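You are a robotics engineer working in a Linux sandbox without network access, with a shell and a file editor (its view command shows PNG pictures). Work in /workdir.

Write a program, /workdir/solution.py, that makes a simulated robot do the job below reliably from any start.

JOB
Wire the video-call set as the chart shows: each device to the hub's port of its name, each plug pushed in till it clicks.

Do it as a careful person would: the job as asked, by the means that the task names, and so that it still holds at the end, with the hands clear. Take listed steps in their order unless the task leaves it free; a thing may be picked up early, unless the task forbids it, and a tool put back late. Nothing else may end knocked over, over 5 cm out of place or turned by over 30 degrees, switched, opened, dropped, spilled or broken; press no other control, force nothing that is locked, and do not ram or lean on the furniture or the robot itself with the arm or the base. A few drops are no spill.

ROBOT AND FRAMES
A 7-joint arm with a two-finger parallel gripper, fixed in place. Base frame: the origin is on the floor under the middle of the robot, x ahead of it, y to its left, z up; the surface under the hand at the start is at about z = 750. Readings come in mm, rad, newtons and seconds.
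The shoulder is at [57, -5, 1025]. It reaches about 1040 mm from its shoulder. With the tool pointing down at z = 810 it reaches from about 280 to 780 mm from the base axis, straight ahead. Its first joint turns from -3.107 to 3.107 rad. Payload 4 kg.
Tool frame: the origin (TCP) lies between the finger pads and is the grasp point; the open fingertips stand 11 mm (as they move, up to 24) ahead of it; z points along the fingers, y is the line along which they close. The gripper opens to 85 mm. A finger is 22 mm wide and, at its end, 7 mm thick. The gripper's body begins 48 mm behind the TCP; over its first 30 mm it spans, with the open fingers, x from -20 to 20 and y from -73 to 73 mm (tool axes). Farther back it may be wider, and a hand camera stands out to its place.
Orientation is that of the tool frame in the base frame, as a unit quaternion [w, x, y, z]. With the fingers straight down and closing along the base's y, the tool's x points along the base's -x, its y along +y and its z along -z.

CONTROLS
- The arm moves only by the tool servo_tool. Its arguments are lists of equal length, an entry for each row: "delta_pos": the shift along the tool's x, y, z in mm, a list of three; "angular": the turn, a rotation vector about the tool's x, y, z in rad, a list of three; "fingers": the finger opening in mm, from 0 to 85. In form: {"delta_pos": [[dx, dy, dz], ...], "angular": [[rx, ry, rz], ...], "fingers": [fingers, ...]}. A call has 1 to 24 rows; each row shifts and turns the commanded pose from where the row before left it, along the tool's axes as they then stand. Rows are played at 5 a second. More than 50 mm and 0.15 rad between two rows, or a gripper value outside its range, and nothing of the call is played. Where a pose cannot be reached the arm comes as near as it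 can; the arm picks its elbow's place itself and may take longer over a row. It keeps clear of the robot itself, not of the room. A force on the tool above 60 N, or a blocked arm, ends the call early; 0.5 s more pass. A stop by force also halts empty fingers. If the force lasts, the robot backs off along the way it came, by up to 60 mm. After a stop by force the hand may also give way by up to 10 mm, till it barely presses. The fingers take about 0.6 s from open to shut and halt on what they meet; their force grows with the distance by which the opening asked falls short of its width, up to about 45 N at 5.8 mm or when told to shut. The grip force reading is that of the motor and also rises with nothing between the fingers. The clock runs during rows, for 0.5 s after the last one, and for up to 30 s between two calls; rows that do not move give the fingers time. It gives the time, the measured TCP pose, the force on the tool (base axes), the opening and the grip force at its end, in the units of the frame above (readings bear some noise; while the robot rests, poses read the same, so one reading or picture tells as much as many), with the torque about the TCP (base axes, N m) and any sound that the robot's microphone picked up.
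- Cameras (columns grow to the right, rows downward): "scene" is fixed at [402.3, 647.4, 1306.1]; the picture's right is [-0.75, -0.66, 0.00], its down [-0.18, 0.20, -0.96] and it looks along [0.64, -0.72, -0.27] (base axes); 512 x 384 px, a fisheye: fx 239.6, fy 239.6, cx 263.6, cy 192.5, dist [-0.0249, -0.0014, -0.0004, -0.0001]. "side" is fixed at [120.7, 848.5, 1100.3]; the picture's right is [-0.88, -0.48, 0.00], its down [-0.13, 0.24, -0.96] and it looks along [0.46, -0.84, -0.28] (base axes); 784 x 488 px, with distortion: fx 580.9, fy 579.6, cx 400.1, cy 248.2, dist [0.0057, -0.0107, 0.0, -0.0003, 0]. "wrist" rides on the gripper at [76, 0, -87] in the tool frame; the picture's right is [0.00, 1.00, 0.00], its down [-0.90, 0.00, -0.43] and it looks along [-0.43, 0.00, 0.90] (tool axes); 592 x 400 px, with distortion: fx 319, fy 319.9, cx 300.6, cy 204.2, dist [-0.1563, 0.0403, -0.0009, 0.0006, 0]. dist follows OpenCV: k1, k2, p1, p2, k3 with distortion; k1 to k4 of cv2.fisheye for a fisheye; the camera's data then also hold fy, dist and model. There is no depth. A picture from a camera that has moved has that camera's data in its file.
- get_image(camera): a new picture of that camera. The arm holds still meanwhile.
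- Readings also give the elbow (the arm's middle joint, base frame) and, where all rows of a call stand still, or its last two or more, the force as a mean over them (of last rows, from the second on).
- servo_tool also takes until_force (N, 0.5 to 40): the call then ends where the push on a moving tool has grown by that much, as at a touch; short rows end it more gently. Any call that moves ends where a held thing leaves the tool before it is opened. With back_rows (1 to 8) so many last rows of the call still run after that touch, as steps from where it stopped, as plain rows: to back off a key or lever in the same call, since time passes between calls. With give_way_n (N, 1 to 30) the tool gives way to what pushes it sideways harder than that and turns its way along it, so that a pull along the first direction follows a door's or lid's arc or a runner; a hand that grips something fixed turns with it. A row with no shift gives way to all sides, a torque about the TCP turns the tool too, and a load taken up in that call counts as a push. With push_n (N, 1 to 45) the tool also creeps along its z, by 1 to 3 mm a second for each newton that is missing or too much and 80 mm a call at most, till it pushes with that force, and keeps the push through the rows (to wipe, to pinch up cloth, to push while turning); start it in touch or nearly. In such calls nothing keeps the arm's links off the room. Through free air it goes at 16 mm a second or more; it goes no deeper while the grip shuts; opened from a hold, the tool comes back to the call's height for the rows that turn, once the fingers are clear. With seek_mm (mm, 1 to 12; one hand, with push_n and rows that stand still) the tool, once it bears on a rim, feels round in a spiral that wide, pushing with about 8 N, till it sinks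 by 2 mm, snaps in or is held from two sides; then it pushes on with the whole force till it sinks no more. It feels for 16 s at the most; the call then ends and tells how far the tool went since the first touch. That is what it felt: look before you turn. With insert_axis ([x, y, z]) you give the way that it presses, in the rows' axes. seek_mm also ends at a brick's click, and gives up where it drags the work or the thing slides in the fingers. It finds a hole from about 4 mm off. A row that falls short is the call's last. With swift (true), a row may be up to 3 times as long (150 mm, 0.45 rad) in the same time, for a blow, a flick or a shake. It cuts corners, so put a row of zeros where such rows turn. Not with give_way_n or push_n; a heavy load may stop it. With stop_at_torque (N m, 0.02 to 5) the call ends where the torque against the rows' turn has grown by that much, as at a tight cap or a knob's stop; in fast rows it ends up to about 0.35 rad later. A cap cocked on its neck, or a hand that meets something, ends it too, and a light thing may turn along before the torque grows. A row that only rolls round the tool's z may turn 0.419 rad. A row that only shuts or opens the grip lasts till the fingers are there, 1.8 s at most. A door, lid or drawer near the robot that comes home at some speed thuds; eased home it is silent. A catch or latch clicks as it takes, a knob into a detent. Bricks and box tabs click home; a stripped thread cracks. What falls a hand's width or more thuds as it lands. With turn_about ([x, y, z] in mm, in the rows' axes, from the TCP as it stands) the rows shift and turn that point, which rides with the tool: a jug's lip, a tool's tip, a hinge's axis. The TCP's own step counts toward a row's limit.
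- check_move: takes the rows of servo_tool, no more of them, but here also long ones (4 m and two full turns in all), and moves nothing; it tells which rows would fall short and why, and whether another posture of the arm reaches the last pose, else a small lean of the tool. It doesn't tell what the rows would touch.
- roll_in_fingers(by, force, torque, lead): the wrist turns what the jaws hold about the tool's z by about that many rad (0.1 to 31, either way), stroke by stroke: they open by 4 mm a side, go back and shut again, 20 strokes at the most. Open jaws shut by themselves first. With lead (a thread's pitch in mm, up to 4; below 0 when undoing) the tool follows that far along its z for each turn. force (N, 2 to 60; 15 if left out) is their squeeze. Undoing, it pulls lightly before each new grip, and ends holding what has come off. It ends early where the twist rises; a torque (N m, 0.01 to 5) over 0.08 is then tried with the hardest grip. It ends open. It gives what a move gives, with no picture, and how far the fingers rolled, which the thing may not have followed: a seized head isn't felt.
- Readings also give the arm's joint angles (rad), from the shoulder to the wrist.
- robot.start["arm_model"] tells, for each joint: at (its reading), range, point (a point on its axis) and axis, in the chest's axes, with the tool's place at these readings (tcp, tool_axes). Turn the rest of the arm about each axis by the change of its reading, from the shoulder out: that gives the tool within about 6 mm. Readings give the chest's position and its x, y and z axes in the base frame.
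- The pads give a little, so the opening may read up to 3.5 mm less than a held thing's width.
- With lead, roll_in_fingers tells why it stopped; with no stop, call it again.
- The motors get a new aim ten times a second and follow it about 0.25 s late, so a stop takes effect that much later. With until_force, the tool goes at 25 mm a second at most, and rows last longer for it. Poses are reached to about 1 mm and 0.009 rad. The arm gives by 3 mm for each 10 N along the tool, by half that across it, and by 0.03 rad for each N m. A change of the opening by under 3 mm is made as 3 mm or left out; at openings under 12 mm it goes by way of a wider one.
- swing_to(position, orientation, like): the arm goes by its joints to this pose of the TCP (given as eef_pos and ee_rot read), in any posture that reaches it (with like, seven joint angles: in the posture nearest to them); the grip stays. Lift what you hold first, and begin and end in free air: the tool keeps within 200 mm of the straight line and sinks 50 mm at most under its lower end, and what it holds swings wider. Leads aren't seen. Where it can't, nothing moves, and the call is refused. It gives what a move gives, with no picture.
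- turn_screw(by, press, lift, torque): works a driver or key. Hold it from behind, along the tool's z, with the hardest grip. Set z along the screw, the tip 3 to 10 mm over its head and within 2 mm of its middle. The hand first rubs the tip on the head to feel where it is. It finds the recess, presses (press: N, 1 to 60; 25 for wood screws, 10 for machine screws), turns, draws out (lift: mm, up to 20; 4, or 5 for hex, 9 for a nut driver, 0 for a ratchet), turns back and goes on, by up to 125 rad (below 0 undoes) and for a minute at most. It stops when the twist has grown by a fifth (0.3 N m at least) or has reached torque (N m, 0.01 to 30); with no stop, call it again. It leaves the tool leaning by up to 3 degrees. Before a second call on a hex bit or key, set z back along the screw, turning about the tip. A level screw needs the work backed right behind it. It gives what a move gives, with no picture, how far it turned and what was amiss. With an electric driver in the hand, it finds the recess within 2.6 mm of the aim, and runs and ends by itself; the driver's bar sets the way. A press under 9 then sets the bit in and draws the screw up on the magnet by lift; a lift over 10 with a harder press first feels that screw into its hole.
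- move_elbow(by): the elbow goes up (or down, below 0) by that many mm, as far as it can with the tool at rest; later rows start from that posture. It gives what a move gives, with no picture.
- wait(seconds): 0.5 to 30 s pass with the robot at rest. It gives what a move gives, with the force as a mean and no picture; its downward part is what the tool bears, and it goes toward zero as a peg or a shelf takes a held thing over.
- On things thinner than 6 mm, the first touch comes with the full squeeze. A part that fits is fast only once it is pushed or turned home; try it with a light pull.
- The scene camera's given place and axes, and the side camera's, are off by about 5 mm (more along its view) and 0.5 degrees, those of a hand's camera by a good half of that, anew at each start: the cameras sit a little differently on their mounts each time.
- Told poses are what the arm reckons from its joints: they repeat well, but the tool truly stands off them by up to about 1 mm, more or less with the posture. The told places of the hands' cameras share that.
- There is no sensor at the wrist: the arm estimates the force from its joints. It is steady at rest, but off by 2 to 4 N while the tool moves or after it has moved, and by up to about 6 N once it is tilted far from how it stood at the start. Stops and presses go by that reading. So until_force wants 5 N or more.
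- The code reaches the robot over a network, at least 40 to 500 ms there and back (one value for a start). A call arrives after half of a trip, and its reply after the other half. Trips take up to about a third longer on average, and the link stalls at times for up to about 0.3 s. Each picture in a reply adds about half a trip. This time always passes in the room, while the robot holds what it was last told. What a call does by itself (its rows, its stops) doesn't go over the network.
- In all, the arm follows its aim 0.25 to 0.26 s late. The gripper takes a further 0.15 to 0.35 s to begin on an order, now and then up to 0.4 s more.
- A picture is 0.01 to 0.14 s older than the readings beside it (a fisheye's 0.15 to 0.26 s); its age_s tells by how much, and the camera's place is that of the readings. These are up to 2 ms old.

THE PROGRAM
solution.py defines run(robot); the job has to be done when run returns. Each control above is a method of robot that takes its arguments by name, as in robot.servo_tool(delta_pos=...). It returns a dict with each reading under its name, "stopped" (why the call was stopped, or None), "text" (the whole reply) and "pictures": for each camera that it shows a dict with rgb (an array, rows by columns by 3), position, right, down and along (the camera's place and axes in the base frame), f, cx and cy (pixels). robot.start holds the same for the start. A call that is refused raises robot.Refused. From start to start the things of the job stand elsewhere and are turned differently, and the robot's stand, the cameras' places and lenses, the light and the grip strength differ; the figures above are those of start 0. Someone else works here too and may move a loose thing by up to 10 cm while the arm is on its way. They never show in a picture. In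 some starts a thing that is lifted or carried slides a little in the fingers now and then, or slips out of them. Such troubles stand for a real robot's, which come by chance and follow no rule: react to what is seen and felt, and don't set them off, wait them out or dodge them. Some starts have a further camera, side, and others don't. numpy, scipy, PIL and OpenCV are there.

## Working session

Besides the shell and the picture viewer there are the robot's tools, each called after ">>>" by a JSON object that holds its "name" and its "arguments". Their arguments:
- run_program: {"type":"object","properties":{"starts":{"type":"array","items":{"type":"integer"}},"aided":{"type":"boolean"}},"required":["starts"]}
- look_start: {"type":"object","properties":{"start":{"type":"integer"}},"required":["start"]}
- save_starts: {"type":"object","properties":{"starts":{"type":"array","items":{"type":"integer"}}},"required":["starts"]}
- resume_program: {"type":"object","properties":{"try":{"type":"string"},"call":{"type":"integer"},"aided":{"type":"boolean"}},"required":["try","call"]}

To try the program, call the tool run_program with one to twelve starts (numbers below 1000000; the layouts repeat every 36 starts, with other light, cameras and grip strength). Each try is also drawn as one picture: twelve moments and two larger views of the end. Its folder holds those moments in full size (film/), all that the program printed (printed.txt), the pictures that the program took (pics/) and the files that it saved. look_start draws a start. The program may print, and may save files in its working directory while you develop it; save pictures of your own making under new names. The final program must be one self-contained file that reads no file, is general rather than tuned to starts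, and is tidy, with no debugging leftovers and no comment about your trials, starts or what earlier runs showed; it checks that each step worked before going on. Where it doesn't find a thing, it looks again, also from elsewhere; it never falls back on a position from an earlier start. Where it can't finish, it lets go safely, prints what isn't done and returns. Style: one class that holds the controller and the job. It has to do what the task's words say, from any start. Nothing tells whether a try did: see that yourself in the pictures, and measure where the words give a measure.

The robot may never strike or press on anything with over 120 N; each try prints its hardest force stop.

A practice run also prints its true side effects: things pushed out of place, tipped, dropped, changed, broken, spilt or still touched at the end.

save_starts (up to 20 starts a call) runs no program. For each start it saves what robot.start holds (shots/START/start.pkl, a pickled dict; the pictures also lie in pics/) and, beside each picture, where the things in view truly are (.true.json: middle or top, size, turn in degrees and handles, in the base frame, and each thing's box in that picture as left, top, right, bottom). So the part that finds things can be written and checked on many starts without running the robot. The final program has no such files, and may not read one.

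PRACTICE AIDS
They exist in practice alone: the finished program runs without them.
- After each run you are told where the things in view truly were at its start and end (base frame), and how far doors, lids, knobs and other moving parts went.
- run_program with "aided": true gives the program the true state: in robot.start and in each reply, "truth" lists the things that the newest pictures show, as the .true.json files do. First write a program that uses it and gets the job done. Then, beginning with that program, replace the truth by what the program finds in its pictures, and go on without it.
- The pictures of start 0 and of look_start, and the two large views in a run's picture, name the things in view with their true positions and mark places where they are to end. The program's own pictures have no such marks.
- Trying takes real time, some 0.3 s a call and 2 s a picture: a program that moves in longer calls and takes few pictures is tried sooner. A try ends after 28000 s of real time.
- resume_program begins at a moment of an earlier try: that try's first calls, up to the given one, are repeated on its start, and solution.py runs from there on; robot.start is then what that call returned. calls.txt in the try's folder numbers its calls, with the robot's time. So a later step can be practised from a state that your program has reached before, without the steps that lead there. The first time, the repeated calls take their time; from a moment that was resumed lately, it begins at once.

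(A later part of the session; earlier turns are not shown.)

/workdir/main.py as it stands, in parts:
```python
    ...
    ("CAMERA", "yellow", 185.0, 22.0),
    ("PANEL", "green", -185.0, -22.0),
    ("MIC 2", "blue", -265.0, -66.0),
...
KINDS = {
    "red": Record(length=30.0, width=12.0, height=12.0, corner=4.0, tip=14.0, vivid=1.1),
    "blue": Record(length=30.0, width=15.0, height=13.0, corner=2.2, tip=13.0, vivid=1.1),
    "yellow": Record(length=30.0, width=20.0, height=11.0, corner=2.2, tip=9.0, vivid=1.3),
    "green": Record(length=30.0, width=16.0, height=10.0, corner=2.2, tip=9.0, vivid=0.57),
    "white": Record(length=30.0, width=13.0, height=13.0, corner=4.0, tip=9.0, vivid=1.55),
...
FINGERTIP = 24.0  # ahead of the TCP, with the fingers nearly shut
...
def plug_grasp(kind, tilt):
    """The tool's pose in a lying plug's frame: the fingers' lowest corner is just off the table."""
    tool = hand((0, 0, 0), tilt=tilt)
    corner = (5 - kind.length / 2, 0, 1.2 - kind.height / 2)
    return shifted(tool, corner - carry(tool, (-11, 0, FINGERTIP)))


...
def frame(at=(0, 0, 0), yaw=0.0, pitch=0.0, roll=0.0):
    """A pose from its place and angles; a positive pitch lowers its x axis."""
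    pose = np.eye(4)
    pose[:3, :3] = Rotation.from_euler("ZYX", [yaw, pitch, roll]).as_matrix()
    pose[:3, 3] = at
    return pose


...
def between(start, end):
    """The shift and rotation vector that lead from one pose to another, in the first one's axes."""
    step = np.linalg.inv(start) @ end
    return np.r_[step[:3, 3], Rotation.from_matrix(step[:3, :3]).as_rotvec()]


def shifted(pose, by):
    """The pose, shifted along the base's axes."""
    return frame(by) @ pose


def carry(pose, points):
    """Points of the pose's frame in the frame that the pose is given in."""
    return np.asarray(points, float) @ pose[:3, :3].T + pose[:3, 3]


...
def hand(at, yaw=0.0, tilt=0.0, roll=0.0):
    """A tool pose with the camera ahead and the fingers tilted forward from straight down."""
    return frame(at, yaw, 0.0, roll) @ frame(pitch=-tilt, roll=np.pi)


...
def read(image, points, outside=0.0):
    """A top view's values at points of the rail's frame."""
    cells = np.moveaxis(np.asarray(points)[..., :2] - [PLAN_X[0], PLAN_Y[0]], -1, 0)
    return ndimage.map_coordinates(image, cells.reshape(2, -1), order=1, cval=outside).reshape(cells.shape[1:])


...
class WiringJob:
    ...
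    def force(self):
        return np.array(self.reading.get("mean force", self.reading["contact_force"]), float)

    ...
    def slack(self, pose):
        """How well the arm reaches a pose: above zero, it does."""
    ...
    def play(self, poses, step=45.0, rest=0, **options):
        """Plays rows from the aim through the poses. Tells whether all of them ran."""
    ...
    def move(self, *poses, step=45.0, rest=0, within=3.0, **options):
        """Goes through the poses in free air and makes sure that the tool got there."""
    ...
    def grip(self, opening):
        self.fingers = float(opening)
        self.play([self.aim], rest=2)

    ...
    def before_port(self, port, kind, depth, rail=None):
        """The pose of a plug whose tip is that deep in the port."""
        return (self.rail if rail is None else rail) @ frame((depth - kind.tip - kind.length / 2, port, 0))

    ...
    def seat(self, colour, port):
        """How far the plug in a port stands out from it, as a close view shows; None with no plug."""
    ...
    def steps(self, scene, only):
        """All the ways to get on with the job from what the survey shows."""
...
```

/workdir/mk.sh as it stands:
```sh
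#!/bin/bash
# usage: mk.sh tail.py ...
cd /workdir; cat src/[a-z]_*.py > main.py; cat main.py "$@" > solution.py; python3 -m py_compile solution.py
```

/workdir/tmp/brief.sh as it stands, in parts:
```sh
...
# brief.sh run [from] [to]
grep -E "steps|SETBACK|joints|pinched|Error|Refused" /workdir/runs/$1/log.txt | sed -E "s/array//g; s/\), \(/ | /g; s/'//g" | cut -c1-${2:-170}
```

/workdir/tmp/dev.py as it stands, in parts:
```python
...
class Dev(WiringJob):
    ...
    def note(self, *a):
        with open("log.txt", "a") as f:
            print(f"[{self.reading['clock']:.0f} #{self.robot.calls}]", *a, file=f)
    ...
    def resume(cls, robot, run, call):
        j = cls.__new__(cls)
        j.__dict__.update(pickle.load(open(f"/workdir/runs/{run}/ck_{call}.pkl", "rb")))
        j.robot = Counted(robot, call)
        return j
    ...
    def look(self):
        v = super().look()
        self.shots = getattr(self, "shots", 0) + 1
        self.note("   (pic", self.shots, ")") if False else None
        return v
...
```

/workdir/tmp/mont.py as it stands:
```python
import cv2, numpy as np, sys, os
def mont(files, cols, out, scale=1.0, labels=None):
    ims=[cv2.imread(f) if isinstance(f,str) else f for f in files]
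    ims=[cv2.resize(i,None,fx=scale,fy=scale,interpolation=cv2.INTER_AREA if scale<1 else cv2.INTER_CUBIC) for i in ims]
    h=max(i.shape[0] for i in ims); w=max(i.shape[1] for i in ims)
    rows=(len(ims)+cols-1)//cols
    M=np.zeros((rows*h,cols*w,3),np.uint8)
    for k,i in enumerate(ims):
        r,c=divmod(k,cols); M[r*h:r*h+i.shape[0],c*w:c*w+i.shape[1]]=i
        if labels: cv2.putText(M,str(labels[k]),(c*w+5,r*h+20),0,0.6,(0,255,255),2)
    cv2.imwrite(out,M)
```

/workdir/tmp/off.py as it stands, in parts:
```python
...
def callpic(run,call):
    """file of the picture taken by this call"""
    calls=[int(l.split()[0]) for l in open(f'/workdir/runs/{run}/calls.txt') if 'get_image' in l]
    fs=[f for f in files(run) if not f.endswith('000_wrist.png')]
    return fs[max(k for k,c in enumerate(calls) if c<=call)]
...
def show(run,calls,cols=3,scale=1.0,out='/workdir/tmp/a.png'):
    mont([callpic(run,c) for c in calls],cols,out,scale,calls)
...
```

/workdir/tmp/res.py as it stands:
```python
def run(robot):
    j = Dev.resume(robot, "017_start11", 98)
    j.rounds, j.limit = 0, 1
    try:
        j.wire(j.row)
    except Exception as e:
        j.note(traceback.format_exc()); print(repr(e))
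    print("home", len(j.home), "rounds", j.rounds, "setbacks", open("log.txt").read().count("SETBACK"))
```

```bash
cd /workdir/tmp && grep -A3 -E "#(228|230|231)\]" ../runs/017_start11/log.txt | grep -v scene | cut -c1-170| head -8;  sed -n '101,106p;229,234p' ../runs/017_start11/calls.txt; python3 -c "
from off import *
mont([callpic('017_start11',c) for c in (100,102,228,230)]+[callpic('017_start9',321),callpic('017_start2',210)],3,'a.png',1.0,[100,102,228,230,'9:321','2:210'])"
```

```text
[381 #228] joints [0.965, 0.408, 0.127, 1.435, 0.147, 1.141, -0.902]
[381 #228] steps [(4.0, 'plug', 'blue', 'MIC 1'), (5.5, 'carry', 'blue', 'MIC 1')] None
[384 #230] take blue [-94. 115.] 0.11 tilt 0.6 moved [0.5 1. ] 1.28 share 0.95
[387 #232] SETBACK the arm was held up on its way
[388 #233] checkpoint [-345.0, -265.0, -185.0, -110.0, -66.0, -22.0]
[398 #241] joints [0.134, 0.096, 0.654, 1.874, -0.216, 0.983, 0.613]
101 168.1 s servo_tool
102 168.2 s get_image
103 169.6 s servo_tool
104 170.6 s servo_tool
105 171.6 s servo_tool
106 174.7 s servo_tool
229 384.5 s servo_tool
230 384.6 s get_image
231 386.0 s servo_tool
232 387.0 s servo_tool
233 388.0 s servo_tool
234 390.9 s servo_tool
```

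View /workdir/tmp/a.png

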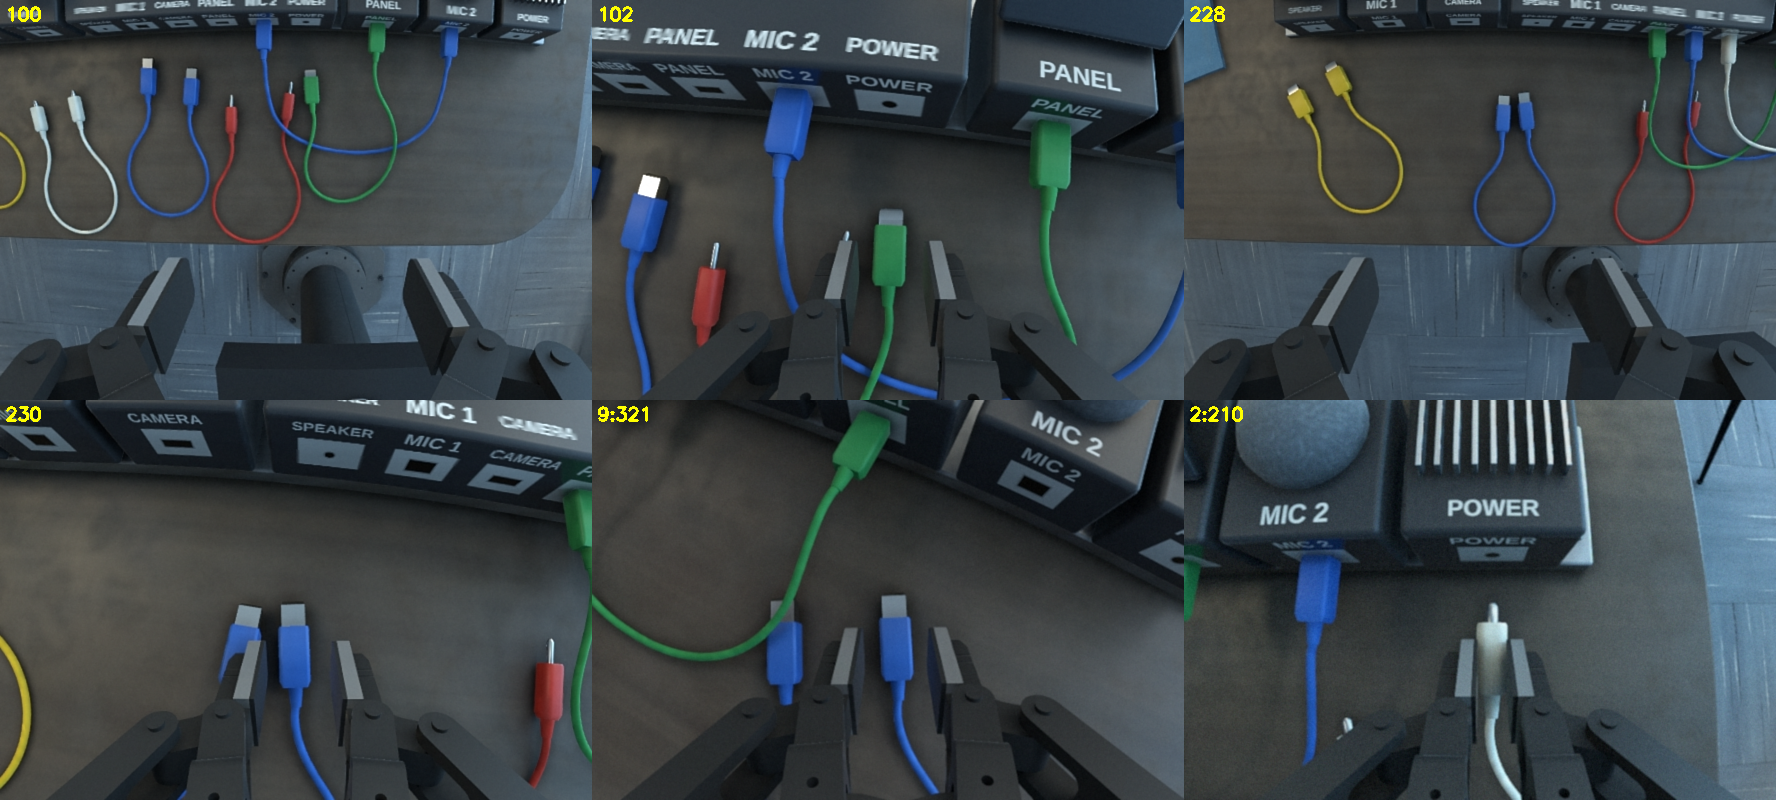

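```bash
cd /workdir/tmp && grep -B14 -m1 SETBACK ../runs/017_start9/log.txt | grep -v " scene " | cut -c1-220; grep -h -A2 "take white" ../runs/017_*/log.txt | grep "in hand" | cut -c1-200 | awk '{$1="";$2="";print}' | sed 's/free.*//' ; python3 -c "
from off import *
show('017_start9',[114,116,119,150,330,336],3)"
```

```text
[245 #110] checkpoint [66.0, 185.0, 265.0]
[248 #112] joints [0.824, 0.216, 0.51, 1.73, -0.026, 0.984, -0.319]
[248 #112] steps [(0.0, 'plug', 'yellow', 'CAMERA'), (1.5, 'tug', 'yellow', 'CAMERA')] None
[253 #114] take yellow [-56. 106.] -0.17 tilt 0.6 moved [-0.5 -1. ] 1.29 share 0.87
[258 #116] gap 20.0 32.9 [-3.74 -2.59 -1.67] [ 0.332  0.161 -0.039  0.004 -0.003  0.001]
[262 #119] in hand [-2.355 -0.453 -0.001  0.    -0.     0.018] 0.7 free [ 0.     0.04  -2.786  0.001 -0.346  0.003] 0.85 rail [-0.22  -0.008 -0.195  0.     0.     0.   ] 165
[266 #121] probe 0.3 1 tip [-1.5  0.1  0. ] F [0.7 0.9 1.2]
[271 #124] probe 0.3 3 tip [-1.1  0.1  3.3] F [-1.9  0.4 -0.1]
[276 #127] probe 0.3 -1 tip [-1.3  0.8 -2. ] F [-1.   0.1 -0.9]
[282 #131] probe 1.5 1 tip [-0.9  1.  -0.2] F [-1.   0.4 -0.9]
[287 #134] probe -1 1 tip [-0.9 -1.7  0.8] F [-1.   0.8  1. ]
[292 #137] probe 0.3 5 tip [-1.   0.4  4.7] F [-0.9  0.9 -0.6]
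[297 #140] probe 0.3 -3 tip [-0.9  0.7 -3.6] F [-1.3  0.6 -2.4]
[298 #141] SETBACK the plug doesn't find the port
  in hand [ 0.24 0.739 -0. -0. -0. -0.04 ] 0.41 
  in hand [ 1.124 0.36 0. -0. -0. 0.006] 0.42 
  in hand [-0.071 0.099 -0. -0. -0. -0.019] 0.43 
  in hand [-0.731 0.287 -0. -0. -0. -0.031] 0.49 
  in hand [ 1.983 0.273 -0. -0. -0. -0.014] 0.46 
  in hand [ 1.944 0.168 0. -0. -0. -0.007] 0.46 
  in hand [-0.467 0.369 -0. -0. -0. -0.086] 0.39 
  in hand [-0.164 -0.53 -0. 0. -0. -0.009] 0.38 
  in hand [ 0.076 -0.455 -0. 0. -0. -0.02 ] 0.45 
  in hand [ 0.197 -0.815 -0. 0. -0. 0.038] 0.51 
  in hand [-0.74 -0.262 -0. 0. -0. 0.062] 0.46 
  in hand [ 0.84 0.584 0. -0. -0. 0. ] 0.46 
  in hand [ 0.179 0.966 -0. -0. -0. -0.083] 0.41 
  in hand [ 1.512 0.34 0. -0. -0. -0.004] 0.44 
  in hand [ 1.208 -0.274 -0. -0. -0. -0.031] 0.46 
  in hand [ 0.554 -0.66 -0. 0. 0. -0.002] 0.46 
  in hand [ 0.019 -0.587 -0. 0. 0. -0.025] 0.45 
  in hand [-0.084 -0.377 -0. 0. 0. -0.038] 0.48 
  in hand [-0.487 -0.877 -0. 0. 0. 0.023] 0.55 
  in hand [-0.234 -0.874 -0. 0. -0. 0.04 ] 0.56 
  in hand [-1.209 -0.964 -0. 0. -0. 0.059] 0.52 
  in hand [-0.381 -0.158 0. -0. -0. 0.009] 0.52 
```

View /workdir/tmp/a.png

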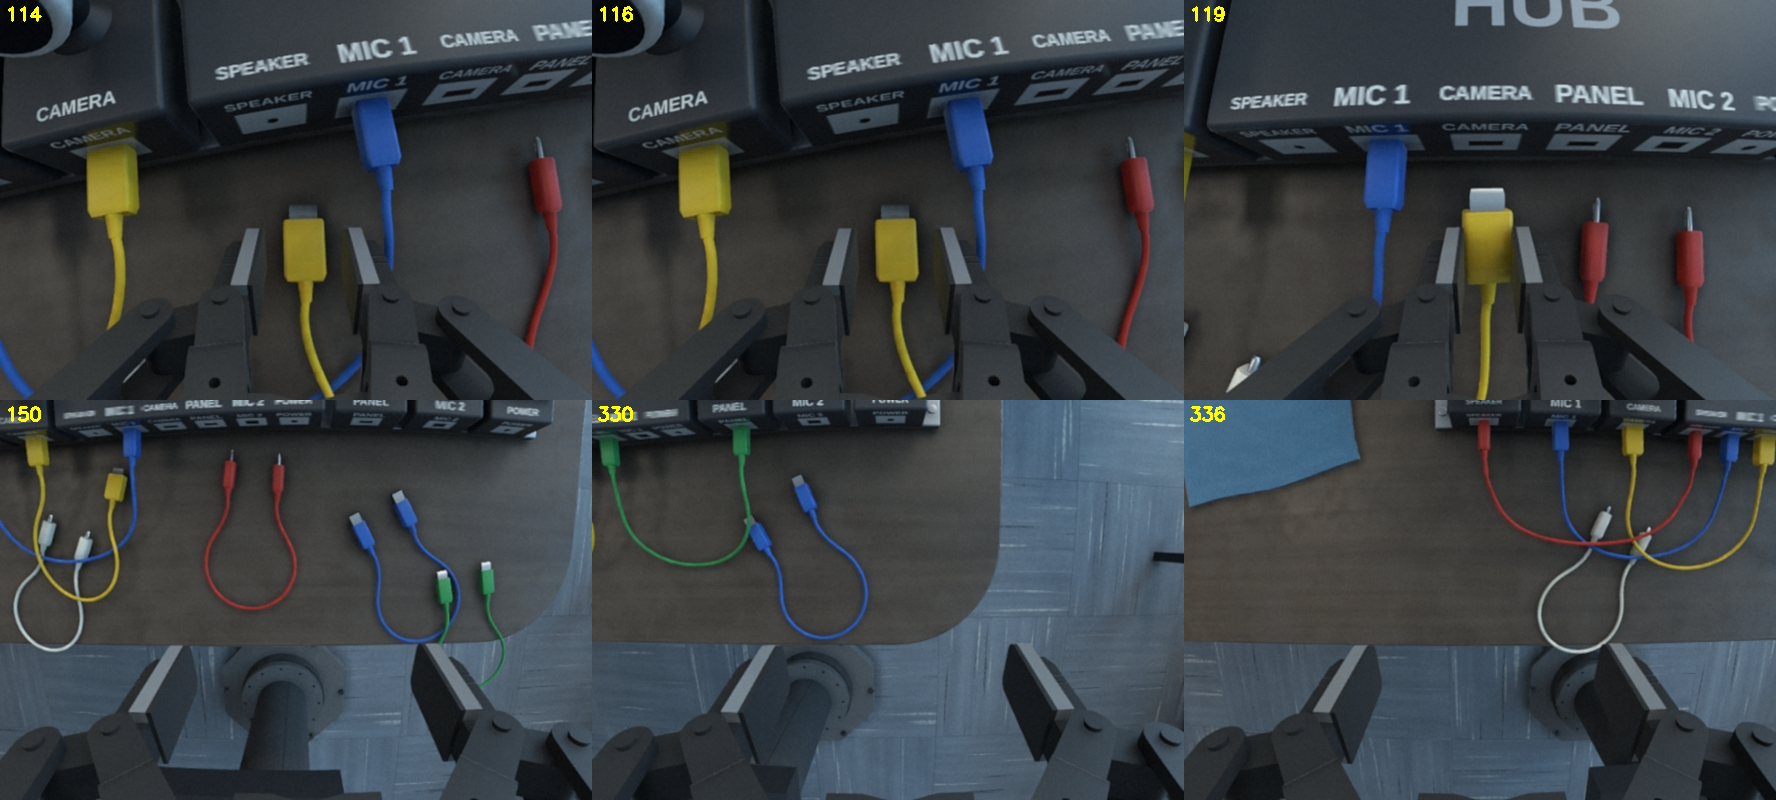

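```bash
cd /workdir/tmp && cat > stats.py <<'EOF'
import sys,glob,re,collections,numpy as np
pat=sys.argv[1]
pr=collections.defaultdict(list); F=collections.defaultdict(list); seats=[]; free=[]; steps=collections.Counter()
for f in sorted(glob.glob(f'/workdir/runs/{pat}/log.txt')):
    col=None;n=0;fm=0
    for l in open(f):
        w=l.split()
        if len(w)<3: continue
        if w[2]=='take': col=w[3];n=0;fm=0;fr=None
        if w[2]=='in': 
            m=re.search(r'\] ([\d.]+) free \[([^\]]*)\] ([\d.]+)',l)
            if m: fr=(float(m.group(1)),float(m.group(3)),float(m.group(2).split()[4]))
        if w[2]=='probe': n+=1
        if w[2]=='push': fm=max(fm,-float(re.search(r'F \[\s*(\S+)',l).group(1)))
        if w[2]=='seat':
            seats.append((float(w[5]),float(w[6])))
            if col: pr[col].append(n);F[col].append(round(fm)); free.append((col,n,fr)); col=None
        if w[2]=='steps':
            m=re.search(r"'(\w+)'",l)
            if m: steps[m.group(1)]+=1
for c in pr: print(c,'probes',sorted(collections.Counter(pr[c]).items()),'force',min(F[c]),int(np.median(F[c])),max(F[c]))
s=np.array(seats); print('seats',len(s),'out',s[:,0].min(),np.percentile(s[:,0],[50,99]),s[:,0].max(),'share min',s[:,1].min(), np.sort(s[:,1])[:6]); print(steps)
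print([x for x in free if x[1]>1 or (x[2] and abs(x[2][2])>0.2)])
EOF
python3 stats.py '017_*'; grep -h joints ../runs/017_*/log.txt | python3 -c "
import sys,re,numpy as np
q=np.array([eval(l[l.index('joints')+7:]) for l in sys.stdin]); print(len(q)); print(np.percentile(q,[0,5,25,50,75,95,100],axis=0).round(2))"; grep -A2 -E "#32[345]\]" ../runs/017_start9/log.txt | head -3; sed -n '322,329p' ../runs/017_start9/calls.txt
```

```text
blue probes [(1, 46), (2, 2)] force 10 17 36
red probes [(1, 18)] force 10 19 30
green probes [(1, 21), (2, 1)] force 10 15 31
white probes [(1, 18), (2, 2)] force 8 15 34
yellow probes [(1, 19), (2, 2), (5, 1)] force 12 19 30
seats 241 out -2.6 [0.3  3.04] 7.3 share min 0.75 [0.75 0.76 0.76 0.77 0.77 0.77]
Counter({'plug': 136, 'carry': 52, 'tug': 33})
[('white', 2, (0.49, 0.47, -0.043)), ('blue', 2, (0.79, 0.81, -0.047)), ('blue', 2, (0.86, 0.82, -0.009)), ('yellow', 5, (0.76, 0.76, 0.008)), ('white', 1, (0.45, 0.51, -0.274)), ('yellow', 2, (0.88, 0.88, -0.023)), ('blue', 1, (0.75, 0.76, 0.219)), ('yellow', 2, (0.85, 0.85, -0.008)), ('green', 2, (0.77, 0.77, -0.103)), ('white', 2, (0.52, 0.54, -0.023))]
221
[[-1.57 -1.05 -2.11  0.47 -2.35 -1.71 -3.06]
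 [-1.32 -0.04 -1.34  0.81 -0.7  -1.44 -1.24]
 [-0.16  0.17 -0.44  1.41 -0.25  0.98 -0.84]
 [ 0.44  0.35  0.07  1.63  0.02  1.06 -0.32]
 [ 0.91  0.59  0.77  1.79  0.3   1.18  0.34]
 [ 1.4   0.82  1.31  1.94  0.77  1.42  1.22]
 [ 2.12  1.06  2.64  2.03  2.78  1.62  1.98]]
[675 #323] gap 14.8 32.6 [-2.23 -1.35  0.75] [ 0.055  0.143  0.275 -0.002  0.001  0.007]
[679 #325] SETBACK the arm was held up on its way
[682 #327] checkpoint [-185.0, -22.0, 22.0, 66.0, 110.0, 185.0, 265.0, 345.0]
322 672.8 s servo_tool
323 674.9 s servo_tool
324 676.5 s servo_tool
325 678.8 s servo_tool
326 680.8 s servo_tool
327 682.5 s servo_tool
328 685.0 s servo_tool
329 685.5 s get_image
```

```bash
cd /workdir && grep -E "seat \w+ \S+ (-[1-9]|[1-9][0-9]*\.[3-9]|[2-9])" runs/017_*/log.txt | cut -c1-90; grep -B9 -A14 -E "seat \w+ \S+ 7.3" runs/017_*/log.txt | cut -d- -f2- | grep -v scene | cut -c1-180; for s in 0 3 5 6 7 8 9; do echo -n "$s: "; grep " steps " runs/017_start$s/log.txt | sed -E "s/.*steps \[\(([0-9.]+), '(\w)\w*', '(\w)\w*'.*/\2\3/" | tr '\n' ' '; echo; done
```

```text
runs/017_start0/log.txt:[184 #99] seat red 345.0 1.3 0.92
runs/017_start0/log.txt:[683 #367] seat red 345.0 1.3 0.92
runs/017_start11/log.txt:[456 #282] seat blue 265.0 7.3 0.93
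runs/017_start3/log.txt:[104 #64] seat blue -66.0 -1.7 0.82
runs/017_start3/log.txt:[168 #100] seat blue 66.0 -2.3 0.82
runs/017_start3/log.txt:[673 #378] seat blue 66.0 -1.6 0.82
runs/017_start3/log.txt:[678 #384] seat blue -66.0 -1.6 0.84
runs/017_start3/log.txt:[680 #386] seat white -110.0 -2.6 0.8
runs/017_start5/log.txt:[444 #260] seat white -345.0 4.3 0.92
runs/017_start5/log.txt:[465 #274] seat white -345.0 4.2 0.89
runs/017_start6/log.txt:[743 #377] seat red 110.0 1.3 0.92
runs/017_start6/log.txt:[753 #385] seat red 110.0 1.3 0.93
[440 #270]   push [10.  -0.6  2.3] tip [6.8 0.9 2. ] F [-13.9  -4.    3.6] rot [-0.006 -0.011 -0.002] 14.7 []
[442 #271]   push [14.  -1.   3.5] tip [7.9 0.9 1.6] F [-17.8  -4.7   2.9] rot [-0.005 -0.015 -0.004] 14.7 []
[443 #272]   push [18.  -1.6  4.5] tip [8.  1.  1.4] F [-24.3  -5.2   3.5] rot [-0.003 -0.021 -0.005] 14.7 []
[445 #273]   push [22.  -2.2  5.7] tip [8.  1.1 1.3] F [-29.5  -6.    3.7] rot [-0.003 -0.025 -0.009] 14.7 []
[446 #274]   push [26.  -2.9  6.8] tip [8.  1.1 1.1] F [-31.9  -4.6   4.4] rot [-0.005 -0.035 -0.012] 15.3 []
[447 #275]   push [30.  -3.5  8.1] tip [8.  1.  0.7] F [-32.3  -2.4   3.1] rot [-0.008 -0.046 -0.015] 15.3 []
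[449 #276]   push [34.  -3.8  9.2] tip [8.3 0.9 0.4] F [-33.2  -0.7   4.3] rot [-0.005 -0.056 -0.012] 14.7 []
[450 #277]   push [38.  -3.9 10.4] tip [ 8.5  0.9 -0.2] F [-34.5   0.1   4.1] rot [-0.008 -0.069 -0.015] 15.3 []
[452 #278]   push [42.  -3.9 11.6] tip [ 8.8  0.9 -0.7] F [-36.1   1.5   4. ] rot [-0.008 -0.075 -0.015] 15.3 []
runs/017_start11/log.txt:[456 #282] seat blue 265.0 7.3 0.93
[461 #285]   push [ 6.  -0.   1.1] tip [ 6.6  0.5 -0.7] F [-9.  -0.4  1.8] rot [-0.003 -0.008 -0.003] 15.3 []
[462 #286]   push [10.  -0.1  2. ] tip [ 6.6  0.5 -0.7] F [-13.5  -0.8   2.4] rot [-0.005 -0.013 -0.004] 15.3 []
[464 #287]   push [14.  -0.2  3.1] tip [ 7.3  0.5 -0.7] F [-19.8  -3.3   2.1] rot [-0.007 -0.019 -0.004] 15.3 []
[465 #288]   push [18.  -0.5  4. ] tip [ 7.4  0.7 -0.7] F [-25.2  -4.    2.5] rot [-0.006 -0.023 -0.006] 14.7 []
[466 #289]   push [22. -1.  5.] tip [ 8.1  1.1 -1.2] F [-30.6  -4.7   2.6] rot [-0.006 -0.029 -0.006] 14.7 []
[468 #290]   push [26.  -1.6  6.1] tip [ 8.2  1.2 -1.4] F [-32.   -3.4   3. ] rot [-0.006 -0.035 -0.006] 14.7 []
[469 #291]   push [30.  -2.   7.2] tip [ 8.2  1.1 -1.8] F [-34.3  -1.1   3.7] rot [-0.01  -0.048 -0.009] 15.3 []
[470 #292]   push [34.  -2.1  8.3] tip [15.9  1.  -3.1] F [-30.3  -0.2  -3. ] rot [-0.006 -0.042 -0.006] 14.7 ['snap']
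[475 #296] seat blue 265.0 0.1 0.8
[475 #296] checkpoint [-345.0, -265.0, -185.0, -110.0, -66.0, -22.0, 66.0, 265.0]
[485 #304] joints [0.667, 0.178, 1.314, 1.885, -0.368, 1.031, 0.787]
[485 #304] steps [(4.0, 'carry', 'yellow', 'CAMERA'), (4.7, 'carry', 'red', 'SPEAKER'), (10.4, 'tug', 'yellow', None), (10.6, 'tug', 'red', None)] (-0.0, array([-70. , 157.5]), 0.0
[491 #306] pinch yellow [-204.  294.] shift [-0.5 -0.2] 0.92
0: pb pb cr pr pr cg pg pg cw pw tw pw pb tb pb cy py ty py 
3: pb pb cb pb pb cg pg pg cw pw tw pw cy py py cr pr tr pr 
5: pb pb pb pb cy py py cg pg pg cw pw tw tw tw pw cr pr tr pr 
6: pb pb pb pb cg pg pg cw pw tw tw tw pw cy py py cr pr tr pr 
7: pb pb pb pb cg pg pg cw pw tw pw cy py py cr pr tr tr pr 
8: cb pb pb cy cy py ty py cr pr tr tr tr tr tr pr cg pg pg pb tb pb cw pw tw tw pw 
9: cb pb pb cy py py py cr pr tr tr pr cg pg pg pb cb pb pb cw pw tw pw 
```

```bash
cd /workdir && cat > tmp/snap.py <<'EOF'
import sys,glob,re
for f in sorted(glob.glob(f'/workdir/runs/{sys.argv[1]}/log.txt')):
    out=[];fm=0;g=[]
    for l in open(f):
        w=l.split()
        if len(w)<3: continue
        if w[2]=='take': col=w[3];fm=0
        if w[2]=='gap': g.append(float(w[4]))
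        if w[2]=='push':
            F=-float(re.search(r'F \[\s*(\S+)',l).group(1))
            if 'snap' in l: out.append(f'{col[0]}{fm:.0f}')
            fm=max(fm,F)
    print(f.split('/')[-2],'grip',round(sum(g)/max(len(g),1)),' '.join(sorted(out)))
EOF
python3 tmp/snap.py '01[67]_*'; grep -B3 -A12 -E "seat white -345.0 4.3" runs/017_start5/log.txt | grep -v scene| cut -c1-170 | head -20; grep checkpoint runs/017_start11/log.txt | grep "#2[56]"
```

```text
016_start24 grip 38 b12 b12 b14 b23 g11 g8 r16 r26 w10 w20 y16 y20
016_start25 grip 40 b15 b31 b39 b9 g12 g13 r17 r8 w16 w9 y13 y14
016_start4 grip 46 b10 b11
017_start0 grip 45 b10 b15 b21 b27 g12 g8 r12 r14 w10 w18 y12 y24
017_start1 grip 43 b12 b14 b15 b21 g11 g14 r12 r20 w19 w20 y16 y18
017_start10 grip 42 b12 b16 b17 b21 y13 y19
017_start11 grip 39 b11 b13 b36 b9 g13 g24 w13 w15 y12 y27
017_start2 grip 44 b13 b17 b17 b25 g11 g8 r18 r30 w0 w9 y14 y26
017_start3 grip 34 b14 b16 b16 b18 g16 g16 r11 r19 w15 w19 y15 y28
017_start4 grip 46 b11 b11 b13 b14 g18 g25
017_start5 grip 40 b13 b17 b18 b20 g13 g14 r12 r23 w18 w39 y15 y16
017_start6 grip 42 b11 b13 b13 b20 g10 g16 r30 r8 w11 w14 y20 y22
017_start7 grip 38 b14 b14 b15 b26 g15 g28 r22 r24 w14 w9 y14 y23
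017_start8 grip 32 b13 b14 b19 b28 g12 g17 r14 r21 w11 w12 y24 y27
017_start9 grip 33 b11 b12 b17 b19 g18 g8 r10 r25 w17 w20 y23 y30
[436 #254]   push [26.   0.3  5.3] tip [ 8.4  0.2 -2.4] F [-31.1   3.    1.4] rot [ 0.005 -0.043  0.002] 13.2 []
[438 #255]   push [30.   0.6  6.2] tip [10.9  0.7 -2.9] F [-32.    3.6   1.2] rot [ 0.007 -0.048  0.005] 12.8 []
[439 #256]   push [34.   1.1  7.1] tip [14.1  0.8 -2.8] F [-34.    3.9   0.6] rot [ 0.004 -0.05   0.006] 12.8 []
[444 #260] seat white -345.0 4.3 0.92
[450 #263]   push [6.  0.  1.1] tip [ 4.8  0.4 -0.3] F [-11.    1.4   2. ] rot [ 0.    -0.009  0.   ] 12.8 []
[451 #264]   push [10.   0.2  2. ] tip [ 5.   0.3 -1.1] F [-15.9   1.9   2.3] rot [ 0.001 -0.015  0.002] 13.2 []
[453 #265]   push [14.   0.4  3. ] tip [ 5.4  0.3 -1.9] F [-21.4   2.5   3.7] rot [ 0.001 -0.023  0.002] 13.2 []
[454 #266]   push [18.   0.7  4.2] tip [ 6.2  0.5 -2.9] F [-26.    2.2   2.9] rot [ 0.001 -0.034  0.002] 13.2 []
[456 #267]   push [22.   1.   5.3] tip [ 8.   0.5 -3. ] F [-28.5   2.3   2.1] rot [ 0.001 -0.035  0.002] 13.2 []
[457 #268]   push [26.   1.3  6.2] tip [ 9.7  0.5 -3.5] F [-32.5   2.3   2.6] rot [ 0.001 -0.042  0.002] 13.2 []
[459 #269]   push [30.   1.5  7.3] tip [12.   0.7 -3.8] F [-36.2   2.4   2. ] rot [-0.001 -0.044  0.004] 12.8 []
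[460 #270]   push [34.   1.8  8.2] tip [14.7  0.8 -3.8] F [-38.9   2.6   2.6] rot [ 0.001 -0.048  0.004] 12.8 []
[465 #274] seat white -345.0 4.2 0.89
[471 #277]   push [6.  0.  1.1] tip [ 4.4  0.3 -0. ] F [-11.7   2.3   3. ] rot [ 0.001 -0.01  -0.002] 13.2 []
[472 #278]   push [10.   0.3  2.2] tip [ 4.4  0.3 -0.4] F [-17.8   2.8   4.1] rot [ 0.001 -0.018 -0.002] 13.2 []
[474 #279]   push [14.   0.6  3.4] tip [ 4.7  0.  -1.2] F [-24.7   3.    5.3] rot [-0.    -0.027 -0.   ] 13.2 []
[421 #257] checkpoint [-345.0, -265.0, -185.0, -110.0, -66.0, -22.0, 66.0]
```

```bash
cd /workdir && cat > tmp/t1.py <<'EOF'

def run(robot):
    j = Dev.resume(robot, "017_start11", 257)
    j.robot.calls = 282
    j.reading = robot.start; j.aim = j.tool(); j.fingers = 25.
    colour, port = "blue", 265.
    kind = KINDS[colour]
    for tilt in (0.6, 0.8, 1.0):
        out, rail = j.seat(colour, port)
        tool = hand((0, 0, 0), tilt=tilt)
        grasp = shifted(tool, np.array([-kind.length / 2 - 2.5, 0, 1.0]) - carry(tool, (11, 0, FINGERTIP)))
        pose = j.before_port(port, kind, kind.tip - out, rail) @ grasp
        j.note("tilt", tilt, "slack", j.slack(pose))
        j.fingers = 16.
        j.move(shifted(pose, (-10, 0, 35)), pose, step=15, rest=2, within=1.0)
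        idle = j.force(); j.grip(0); j.look()
        j.note("gap", j.reading["finger_gap"], j.reading["joint angles"])
        start = j.aim = j.tool(); ahead = np.zeros(3); q0 = np.array(j.reading["joint angles"])
        for k in range(12):
            f = j.force() - idle
            if -f[0] > 52: break
            ahead += [4, 0.12 * f[1], 0.12 * f[2] + 0.18 * 4]
            ran = j.play([shifted(start, ahead)], step=3, rest=2)
            j.note("  ", ahead.round(1), (j.tool()[:3, 3] - start[:3, 3]).round(1), "F", (j.force() - idle).round(1), "rot", between(start, j.tool())[3:].round(3), "dq", (j.reading["joint angles"] - q0).round(3), j.reading["finger_gap"], j.heard)
            if not ran: break
        j.look()
        j.play([shifted(j.tool(), (-2, 0, 0))], step=8, rest=1)
        j.grip(16); j.aim = j.tool()
        j.move(j.before_port(port, kind, kind.tip) @ plug_grasp(kind, 0.6) @ frame((0, 0, -45)), rest=1)
    j.seat(colour, port)
EOF
./mk.sh tmp/dev.py tmp/t1.py
```

```text
(no output)
```

>>> {"name": "resume_program", "arguments": {"try": "017_start11", "call": 282}}

```text
start 11: the program crashed; ended at 459 s after 1 calls; force stops 0; side effects: none; picture: runs/020_start11/film.png
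truly, at the start (base frame, mm): red lead middle [420.0, 146.0, 754.0]; red plug middle [513.0, 174.0, 756.0], turned -91.0 degrees; red plug middle [528.0, 108.0, 756.0], turned -98.0 degrees; blue lead middle [454.0, 257.0, 753.0]; blue plug middle [559.0, 274.0, 756.0], turned -93.0 degrees; blue plug middle [545.0, 221.0, 756.0], turned -95.0 degrees; yellow lead middle [459.0, 518.0, 752.0]; yellow plug middle [534.0, 586.0, 755.0], turned -64.0 degrees; yellow plug middle [559.0, 535.0, 755.0], turned -64.0 degrees; green lead middle [371.0, -113.0, 752.0]; green plug middle [472.0, -107.0, 755.0], turned -103.0 degrees; green plug middle [460.0, -162.0, 755.0], turned -103.0 degrees; blue lead middle [384.0, 49.0, 752.0]; blue plug middle [488.0, 51.0, 756.0], turned -105.0 degrees; blue plug middle [473.0, -3.0, 756.0], turned -105.0 degrees; white lead middle [427.0, 382.0, 753.0]
truly, at the end (base frame, mm): red lead middle [420.0, 145.0, 753.0]; red plug middle [513.0, 174.0, 756.0], turned -91.0 degrees; red plug middle [528.0, 108.0, 756.0], turned -98.0 degrees; blue lead middle [467.0, 281.0, 755.0]; blue plug middle [578.0, 258.0, 759.0], turned -109.0 degrees; blue plug middle [538.0, 277.0, 756.0], turned -74.0 degrees; yellow lead middle [459.0, 518.0, 752.0]; yellow plug middle [534.0, 586.0, 755.0], turned -64.0 degrees; yellow plug middle [559.0, 535.0, 755.0], turned -64.0 degrees; green lead middle [504.0, 97.0, 770.0]; green plug middle [596.0, 177.0, 787.0], turned -89.0 degrees; green plug middle [596.0, 15.0, 786.0], turned -92.0 degrees; blue lead middle [509.0, 34.0, 767.0]; blue plug middle [598.0, 134.0, 786.0], turned -90.0 degrees; blue plug middle [598.0, -65.0, 786.0], turned -91.0 degrees; white lead middle [513.0, -29.0,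 773.0]
Traceback (most recent call last):
  File "solution.py", line 1371, in run
    pose = j.before_port(port, kind, kind.tip - out, rail) @ grasp
                                     ~~~~~~~~~^~~~~
TypeError: unsupported operand type(s) for -: 'float' and 'NoneType'
```

```bash
cd /workdir; cat runs/$(ls -t runs | head -1)/log.txt | cut -d' ' -f3- | sed -E 's/ +/ /g' | cut -c1-230
```

```text
seat blue 265.0 -0.0 0.0
```

```bash
cd /workdir && grep checkpoint runs/017_start0/log.txt | head -6 && python3 - <<'EOF'
s=open('tmp/t1.py').read()
s=s.replace('''    j = Dev.resume(robot, "017_start11", 257)
    j.robot.calls = 282
    j.reading = robot.start; j.aim = j.tool(); j.fingers = 25.
    colour, port = "blue", 265.
''','''    j = Dev.resume(robot, "017_start0", 99)
    j.reading = robot.start; j.aim = j.tool()
    colour, port = "red", 345.
''').replace("(0.6, 0.8, 1.0)","(0.6, 0.85, 1.1)")
open('tmp/t1.py','w').write(s)
EOF
./mk.sh tmp/dev.py tmp/t1.py
```

```text
[36 #19] checkpoint []
[79 #43] checkpoint [-265.0]
[112 #63] checkpoint [-265.0, -66.0]
[154 #81] checkpoint [-265.0, -66.0]
[184 #99] checkpoint [-265.0, -66.0, 345.0]
[215 #118] checkpoint [-265.0, -66.0, 110.0, 345.0]
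```

>>> {"name": "resume_program", "arguments": {"try": "017_start0", "call": 99}}

```text
start 0: the program ran to its end; ended at 269 s after 55 calls; force stops 1, the hardest at 62 N; side effects: none; picture: runs/021_start0/film.png
truly, at the start (base frame, mm): red lead middle [506.0, -22.0, 753.0]; red plug middle [588.0, 42.0, 756.0], turned -68.0 degrees; red plug middle [609.0, -10.0, 756.0], turned -68.0 degrees; blue lead middle [508.0, 245.0, 753.0]; blue plug middle [611.0, 232.0, 756.0], turned -113.0 degrees; blue plug middle [589.0, 180.0, 756.0], turned -113.0 degrees; yellow lead middle [454.0, 449.0, 752.0]; yellow plug middle [552.0, 473.0, 755.0], turned -92.0 degrees; yellow plug middle [550.0, 417.0, 755.0], turned -92.0 degrees; green lead middle [495.0, -236.0, 752.0]; green plug middle [597.0, -240.0, 755.0], turned -108.0 degrees; green plug middle [578.0, -293.0, 755.0], turned -109.0 degrees; blue lead middle [485.0, -189.0, 755.0]; blue plug middle [541.0, -108.0, 756.0], turned -54.0 degrees; blue plug middle [582.0, -142.0, 757.0], turned -50.0 degrees; white lead middle [409.0, 308.0, 751.0]
truly, at the end (base frame, mm): red lead middle [527.0, 390.0, 765.0]; red plug middle [649.0, 445.0, 786.0], turned -90.0 degrees; red plug middle [600.0, 318.0, 756.0], turned -99.0 degrees; blue lead middle [508.0, 245.0, 753.0]; blue plug middle [611.0, 232.0, 756.0], turned -113.0 degrees; blue plug middle [589.0, 180.0, 756.0], turned -113.0 degrees; yellow lead middle [454.0, 449.0, 752.0]; yellow plug middle [552.0, 473.0, 755.0], turned -92.0 degrees; yellow plug middle [550.0, 417.0, 755.0], turned -92.0 degrees; green lead middle [495.0, -236.0, 752.0]; green plug middle [597.0, -240.0, 755.0], turned -108.0 degrees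; green plug middle [578.0, -293.0, 755.0], turned -109.0 degrees; blue lead middle [559.0, -65.0, 767.0]; blue plug middle [648.0, 34.0, 786.0], turned -91.0 degrees; blue plug middle [648.0, -165.0, 786.0], turned -92.0 degrees; white lead middle [409.0, 309.0, 751.0]
```

```bash
cd /workdir; cat runs/$(ls -t runs | head -1)/log.txt | cut -d' ' -f3- | sed -E 's/ +/ /g' | cut -c1-230
```

```text
seat red 345.0 1.2 0.92
tilt 0.6 slack 138.16608611463278
gap 5.9 [1.134, 1.004, 0.497, 1.356, 0.15, 0.464, -1.059]
 [ 4. -0. 0.7] [ 0. 1. -0.4] F [-6.9 -1. 1.6] rot [-0.003 -0.006 0.001] dq [-0.003 0.001 -0.005 -0.009 0. 0.009 0.003] 5.9 ['snap']
 [ 8. -0.1 1.7] [ 0.4 1.2 -0.3] F [-11. -1. 1.3] rot [-0.002 -0.01 -0.001] dq [-0.01 0.001 -0.014 -0.016 -0.002 0.018 0.012] 5.9 ['snap']
 [12. -0.3 2.5] [ 1.1 1.2 -0.2] F [-17. -3.2 2.3] rot [-0.004 -0.016 -0.001] dq [-0.017 0.001 -0.019 -0.024 -0.003 0.026 0.017] 5.9 ['snap']
 [16. -0.6 3.5] [1.2 1.4 0. ] F [-23. -4.5 2.9] rot [-0.005 -0.021 -0.004] dq [-0.022 0.001 -0.026 -0.035 -0.005 0.04 0.024] 5.9 ['snap']
 [20. -1.2 4.6] [1.3 1.3 0.1] F [-28.4 -4.8 3.3] rot [-0.004 -0.027 -0.008] dq [-0.031 -0.002 -0.034 -0.035 -0.005 0.04 0.036] 5.9 ['snap']
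 [24. -1.7 5.7] [1.4 1.4 0.3] F [-34.4 -5.9 4.2] rot [-0.003 -0.033 -0.01 ] dq [-0.038 -0.002 -0.043 -0.044 -0.007 0.051 0.043] 5.9 ['snap']
 [28. -2.5 6.9] [1.6 1.5 0.3] F [-39.4 -6.1 4.5] rot [-0.005 -0.04 -0.012] dq [-0.045 -0.002 -0.05 -0.05 -0.009 0.06 0.052] 5.9 ['snap']
 [32. -3.2 8.2] [4.1 1.4 1.2] F [-42.3 -6. 4.5] rot [-0.005 -0.046 -0.012] dq [-0.055 -0.002 -0.059 -0.063 -0.01 0.07 0.062] 6.2 ['snap']
 [36. -3.9 9.5] [4.4 1.4 1.3] F [-45. -5.1 4.8] rot [-0.004 -0.052 -0.014] dq [-0.062 -0.002 -0.066 -0.07 -0.012 0.081 0.069] 6.2 ['snap']
 [40. -4.5 10.8] [4.6 1.2 1.7] F [-48.1 -2.6 4.7] rot [-0.007 -0.061 -0.017] dq [-0.071 -0.002 -0.075 -0.082 -0.014 0.096 0.08 ] 6.2 ['snap']
 [44. -4.8 12. ] [4.9 0.9 2.2] F [-49.8 -1.2 4.4] rot [-0.013 -0.071 -0.019] dq [-0.078 0. -0.083 -0.094 -0.016 0.115 0.089] 6.2 ['snap']
 STOP 'stopped in row 4: the arm was blocked; the commanded pose is now the measured one' eef_pos: [611.0, 445.1, 802.1] / contact_force: [-2.7, -1.7, 1.2] / mean force: [-51.66, -0.01, 4.3] / finger_gap: 6.2 / grip_force: 43.9 / 
 [48. -5. 13.3] [5. 1. 2.1] F [-52.5 0.5 4.6] rot [-0.017 -0.077 -0.02 ] dq [-0.08 -0.002 -0.085 -0.099 -0.017 0.126 0.092] 6.2 ['snap']
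seat red 345.0 0.3 0.92
tilt 0.85 slack 174.46539736565012
gap 5.9 [1.398, 1.147, 0.81, 1.522, 0.18, 0.204, -1.323]
 [ 4. -0. 0.7] [-0.2 0.6 0.3] F [-7.6 -1.5 0.8] rot [ 0.001 -0.003 -0.002] dq [-0.005 -0.002 -0.007 -0.005 0. 0.007 0.005] 5.9 ['snap']
 [ 8. -0.2 1.6] [-0.2 0.7 0.4] F [-13.7 -3.1 2.5] rot [-0.001 -0.004 -0.003] dq [-0.007 -0.004 -0.009 -0.009 0. 0.011 0.009] 5.9 ['snap']
 [12. -0.6 2.6] [-0.2 0.9 0.6] F [-20.8 -4.6 3.3] rot [-0.002 -0.011 -0.005] dq [-0.012 -0.007 -0.016 -0.014 0.002 0.018 0.014] 5.9 ['snap']
 [16. -1.1 3.7] [-0.1 1. 0.7] F [-26.3 -4.8 3.3] rot [-0.002 -0.013 -0.005] dq [-0.017 -0.011 -0.021 -0.016 0.002 0.021 0.019] 5.9 ['snap']
 [20. -1.7 4.8] [-0.1 1.1 0.8] F [-33.6 -5.9 3.8] rot [-0.003 -0.018 -0.008] dq [-0.023 -0.014 -0.028 -0.019 0.003 0.026 0.024] 5.9 ['snap']
 [24. -2.4 6. ] [0.1 1.1 0.9] F [-39.1 -5.8 3. ] rot [-0.001 -0.024 -0.012] dq [-0.031 -0.021 -0.039 -0.021 0.005 0.03 0.035] 5.9 ['snap']
 [28. -3.1 7.1] [2.5 1.3 1.5] F [-41.2 -7.5 3.6] rot [ 0.001 -0.027 -0.013] dq [-0.038 -0.023 -0.044 -0.03 0.007 0.035 0.04 ] 6.2 ['snap']
 [32. -4. 8.2] [3.7 1.4 2. ] F [-46.3 -8.2 3.2] rot [-0.001 -0.033 -0.012] dq [-0.047 -0.028 -0.053 -0.035 0.008 0.04 0.049] 6.2 ['snap']
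 [36. -5. 9.3] [3.9 1.4 2.2] F [-52.1 -8.6 3. ] rot [-0.001 -0.037 -0.013] dq [-0.054 -0.032 -0.06 -0.038 0.008 0.046 0.054] 6.2 ['snap']
seat red 345.0 0.4 0.92
tilt 1.1 slack 190.3905098491491
gap 6.2 [1.614, 1.438, 1.101, 1.588, 0.086, 0.08, -1.56]
 [4. 0. 0.7] [0. 0.9 0.1] F [-6.4 -1.6 -0.8] rot [-0.002 -0.002 -0.001] dq [-0.003 -0.002 -0.003 -0.005 0. 0.007 0.003] 6.2 ['snap']
 [ 8. -0.2 1.4] [0.1 1.1 0.2] F [-14.4 -2.8 0.1] rot [-0.002 -0.002 -0.001] dq [-0.003 -0.003 -0.003 -0.005 0. 0.006 0.005] 6.2 ['snap']
 [12. -0.5 2.1] [0.1 1.1 0.2] F [-20.6 -3.5 -0.2] rot [ 0.002 -0.004 -0.003] dq [-0.005 -0.005 -0.005 -0.005 0.001 0.006 0.008] 6.2 ['snap']
 [16. -0.9 2.8] [0.1 1.2 0.3] F [-28.5 -5.3 -0.3] rot [-0.001 -0.009 -0.003] dq [-0.007 -0.009 -0.008 -0.007 0.001 0.007 0.012] 6.2 ['snap']
 [20. -1.6 3.5] [0.1 1.7 0.3] F [-36.6 -7. 0.9] rot [ 0. -0.009 -0.004] dq [-0.008 -0.01 -0.01 -0.008 0.001 0.007 0.014] 6.2 ['snap']
 [24. -2.4 4.3] [0.5 1.8 0.5] F [-42.3 -7.9 1.1] rot [ 0. -0.011 -0.004] dq [-0.012 -0.014 -0.014 -0.01 0.003 0.007 0.017] 6.2 ['snap']
 [28. -3.4 5.2] [2.7 1.5 1.1] F [-45.4 -8.2 1.2] rot [ 0.001 -0.013 -0.006] dq [-0.019 -0.017 -0.015 -0.012 0.005 0.004 0.022] 6.6 ['snap']
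 [32. -4.3 6. ] [2.9 1.4 1.2] F [-51.5 -8.5 1.5] rot [ 0.002 -0.015 -0.008] dq [-0.021 -0.021 -0.019 -0.012 0.007 0.002 0.026] 7.0 ['snap']
 STOP 'stopped in row 4: the force on the tool passed its limit at 62 N (the readings are from after the stop); the commanded pose is now the measured one' eef_pos: [606.3, 444.6, 787.4] / contact_force: [-2.8, -2.5, 0.1] / mean f
 [36. -5.4 6.9] [3.2 0.5 0.8] F [-59. -9.5 1.9] rot [ 0.001 -0.016 -0.009] dq [-0.019 -0.021 -0.017 -0.01 0. 0.006 0.033] 7.0 ['snap']
seat red 345.0 0.5 0.92
```

```bash
cd /workdir && grep -E "checkpoint" runs/017_start4/log.txt | head -7 && python3 - <<'EOF'
s=open('tmp/t1.py').read()
s=s.replace('"017_start0", 99','"017_start11", 98').replace('"red", 345.','"green", -185.').replace("(0.6, 0.85, 1.1)","(0.6, 0.8, 0.95)").replace("range(12)","range(11)").replace("> 52","> 48")
s=s.replace('''        j.fingers = 16.''','''        if j.slack(pose) < -8: continue
        j.fingers = 16.''').replace('''            j.note("  ",''','''            if k > 4: j.note("  ",''')
open('tmp/t1.py','w').write(s)
EOF
./mk.sh tmp/dev.py tmp/t1.py
```

```text
[32 #19] checkpoint []
[69 #43] checkpoint [-66.0]
[94 #61] checkpoint [-265.0, -66.0]
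[132 #79] checkpoint [-265.0, -66.0]
[163 #100] checkpoint [-265.0, -185.0, -66.0]
[191 #119] checkpoint [-265.0, -185.0, -66.0, -22.0]
[226 #137] checkpoint [-265.0, -185.0, -66.0, -22.0]
```

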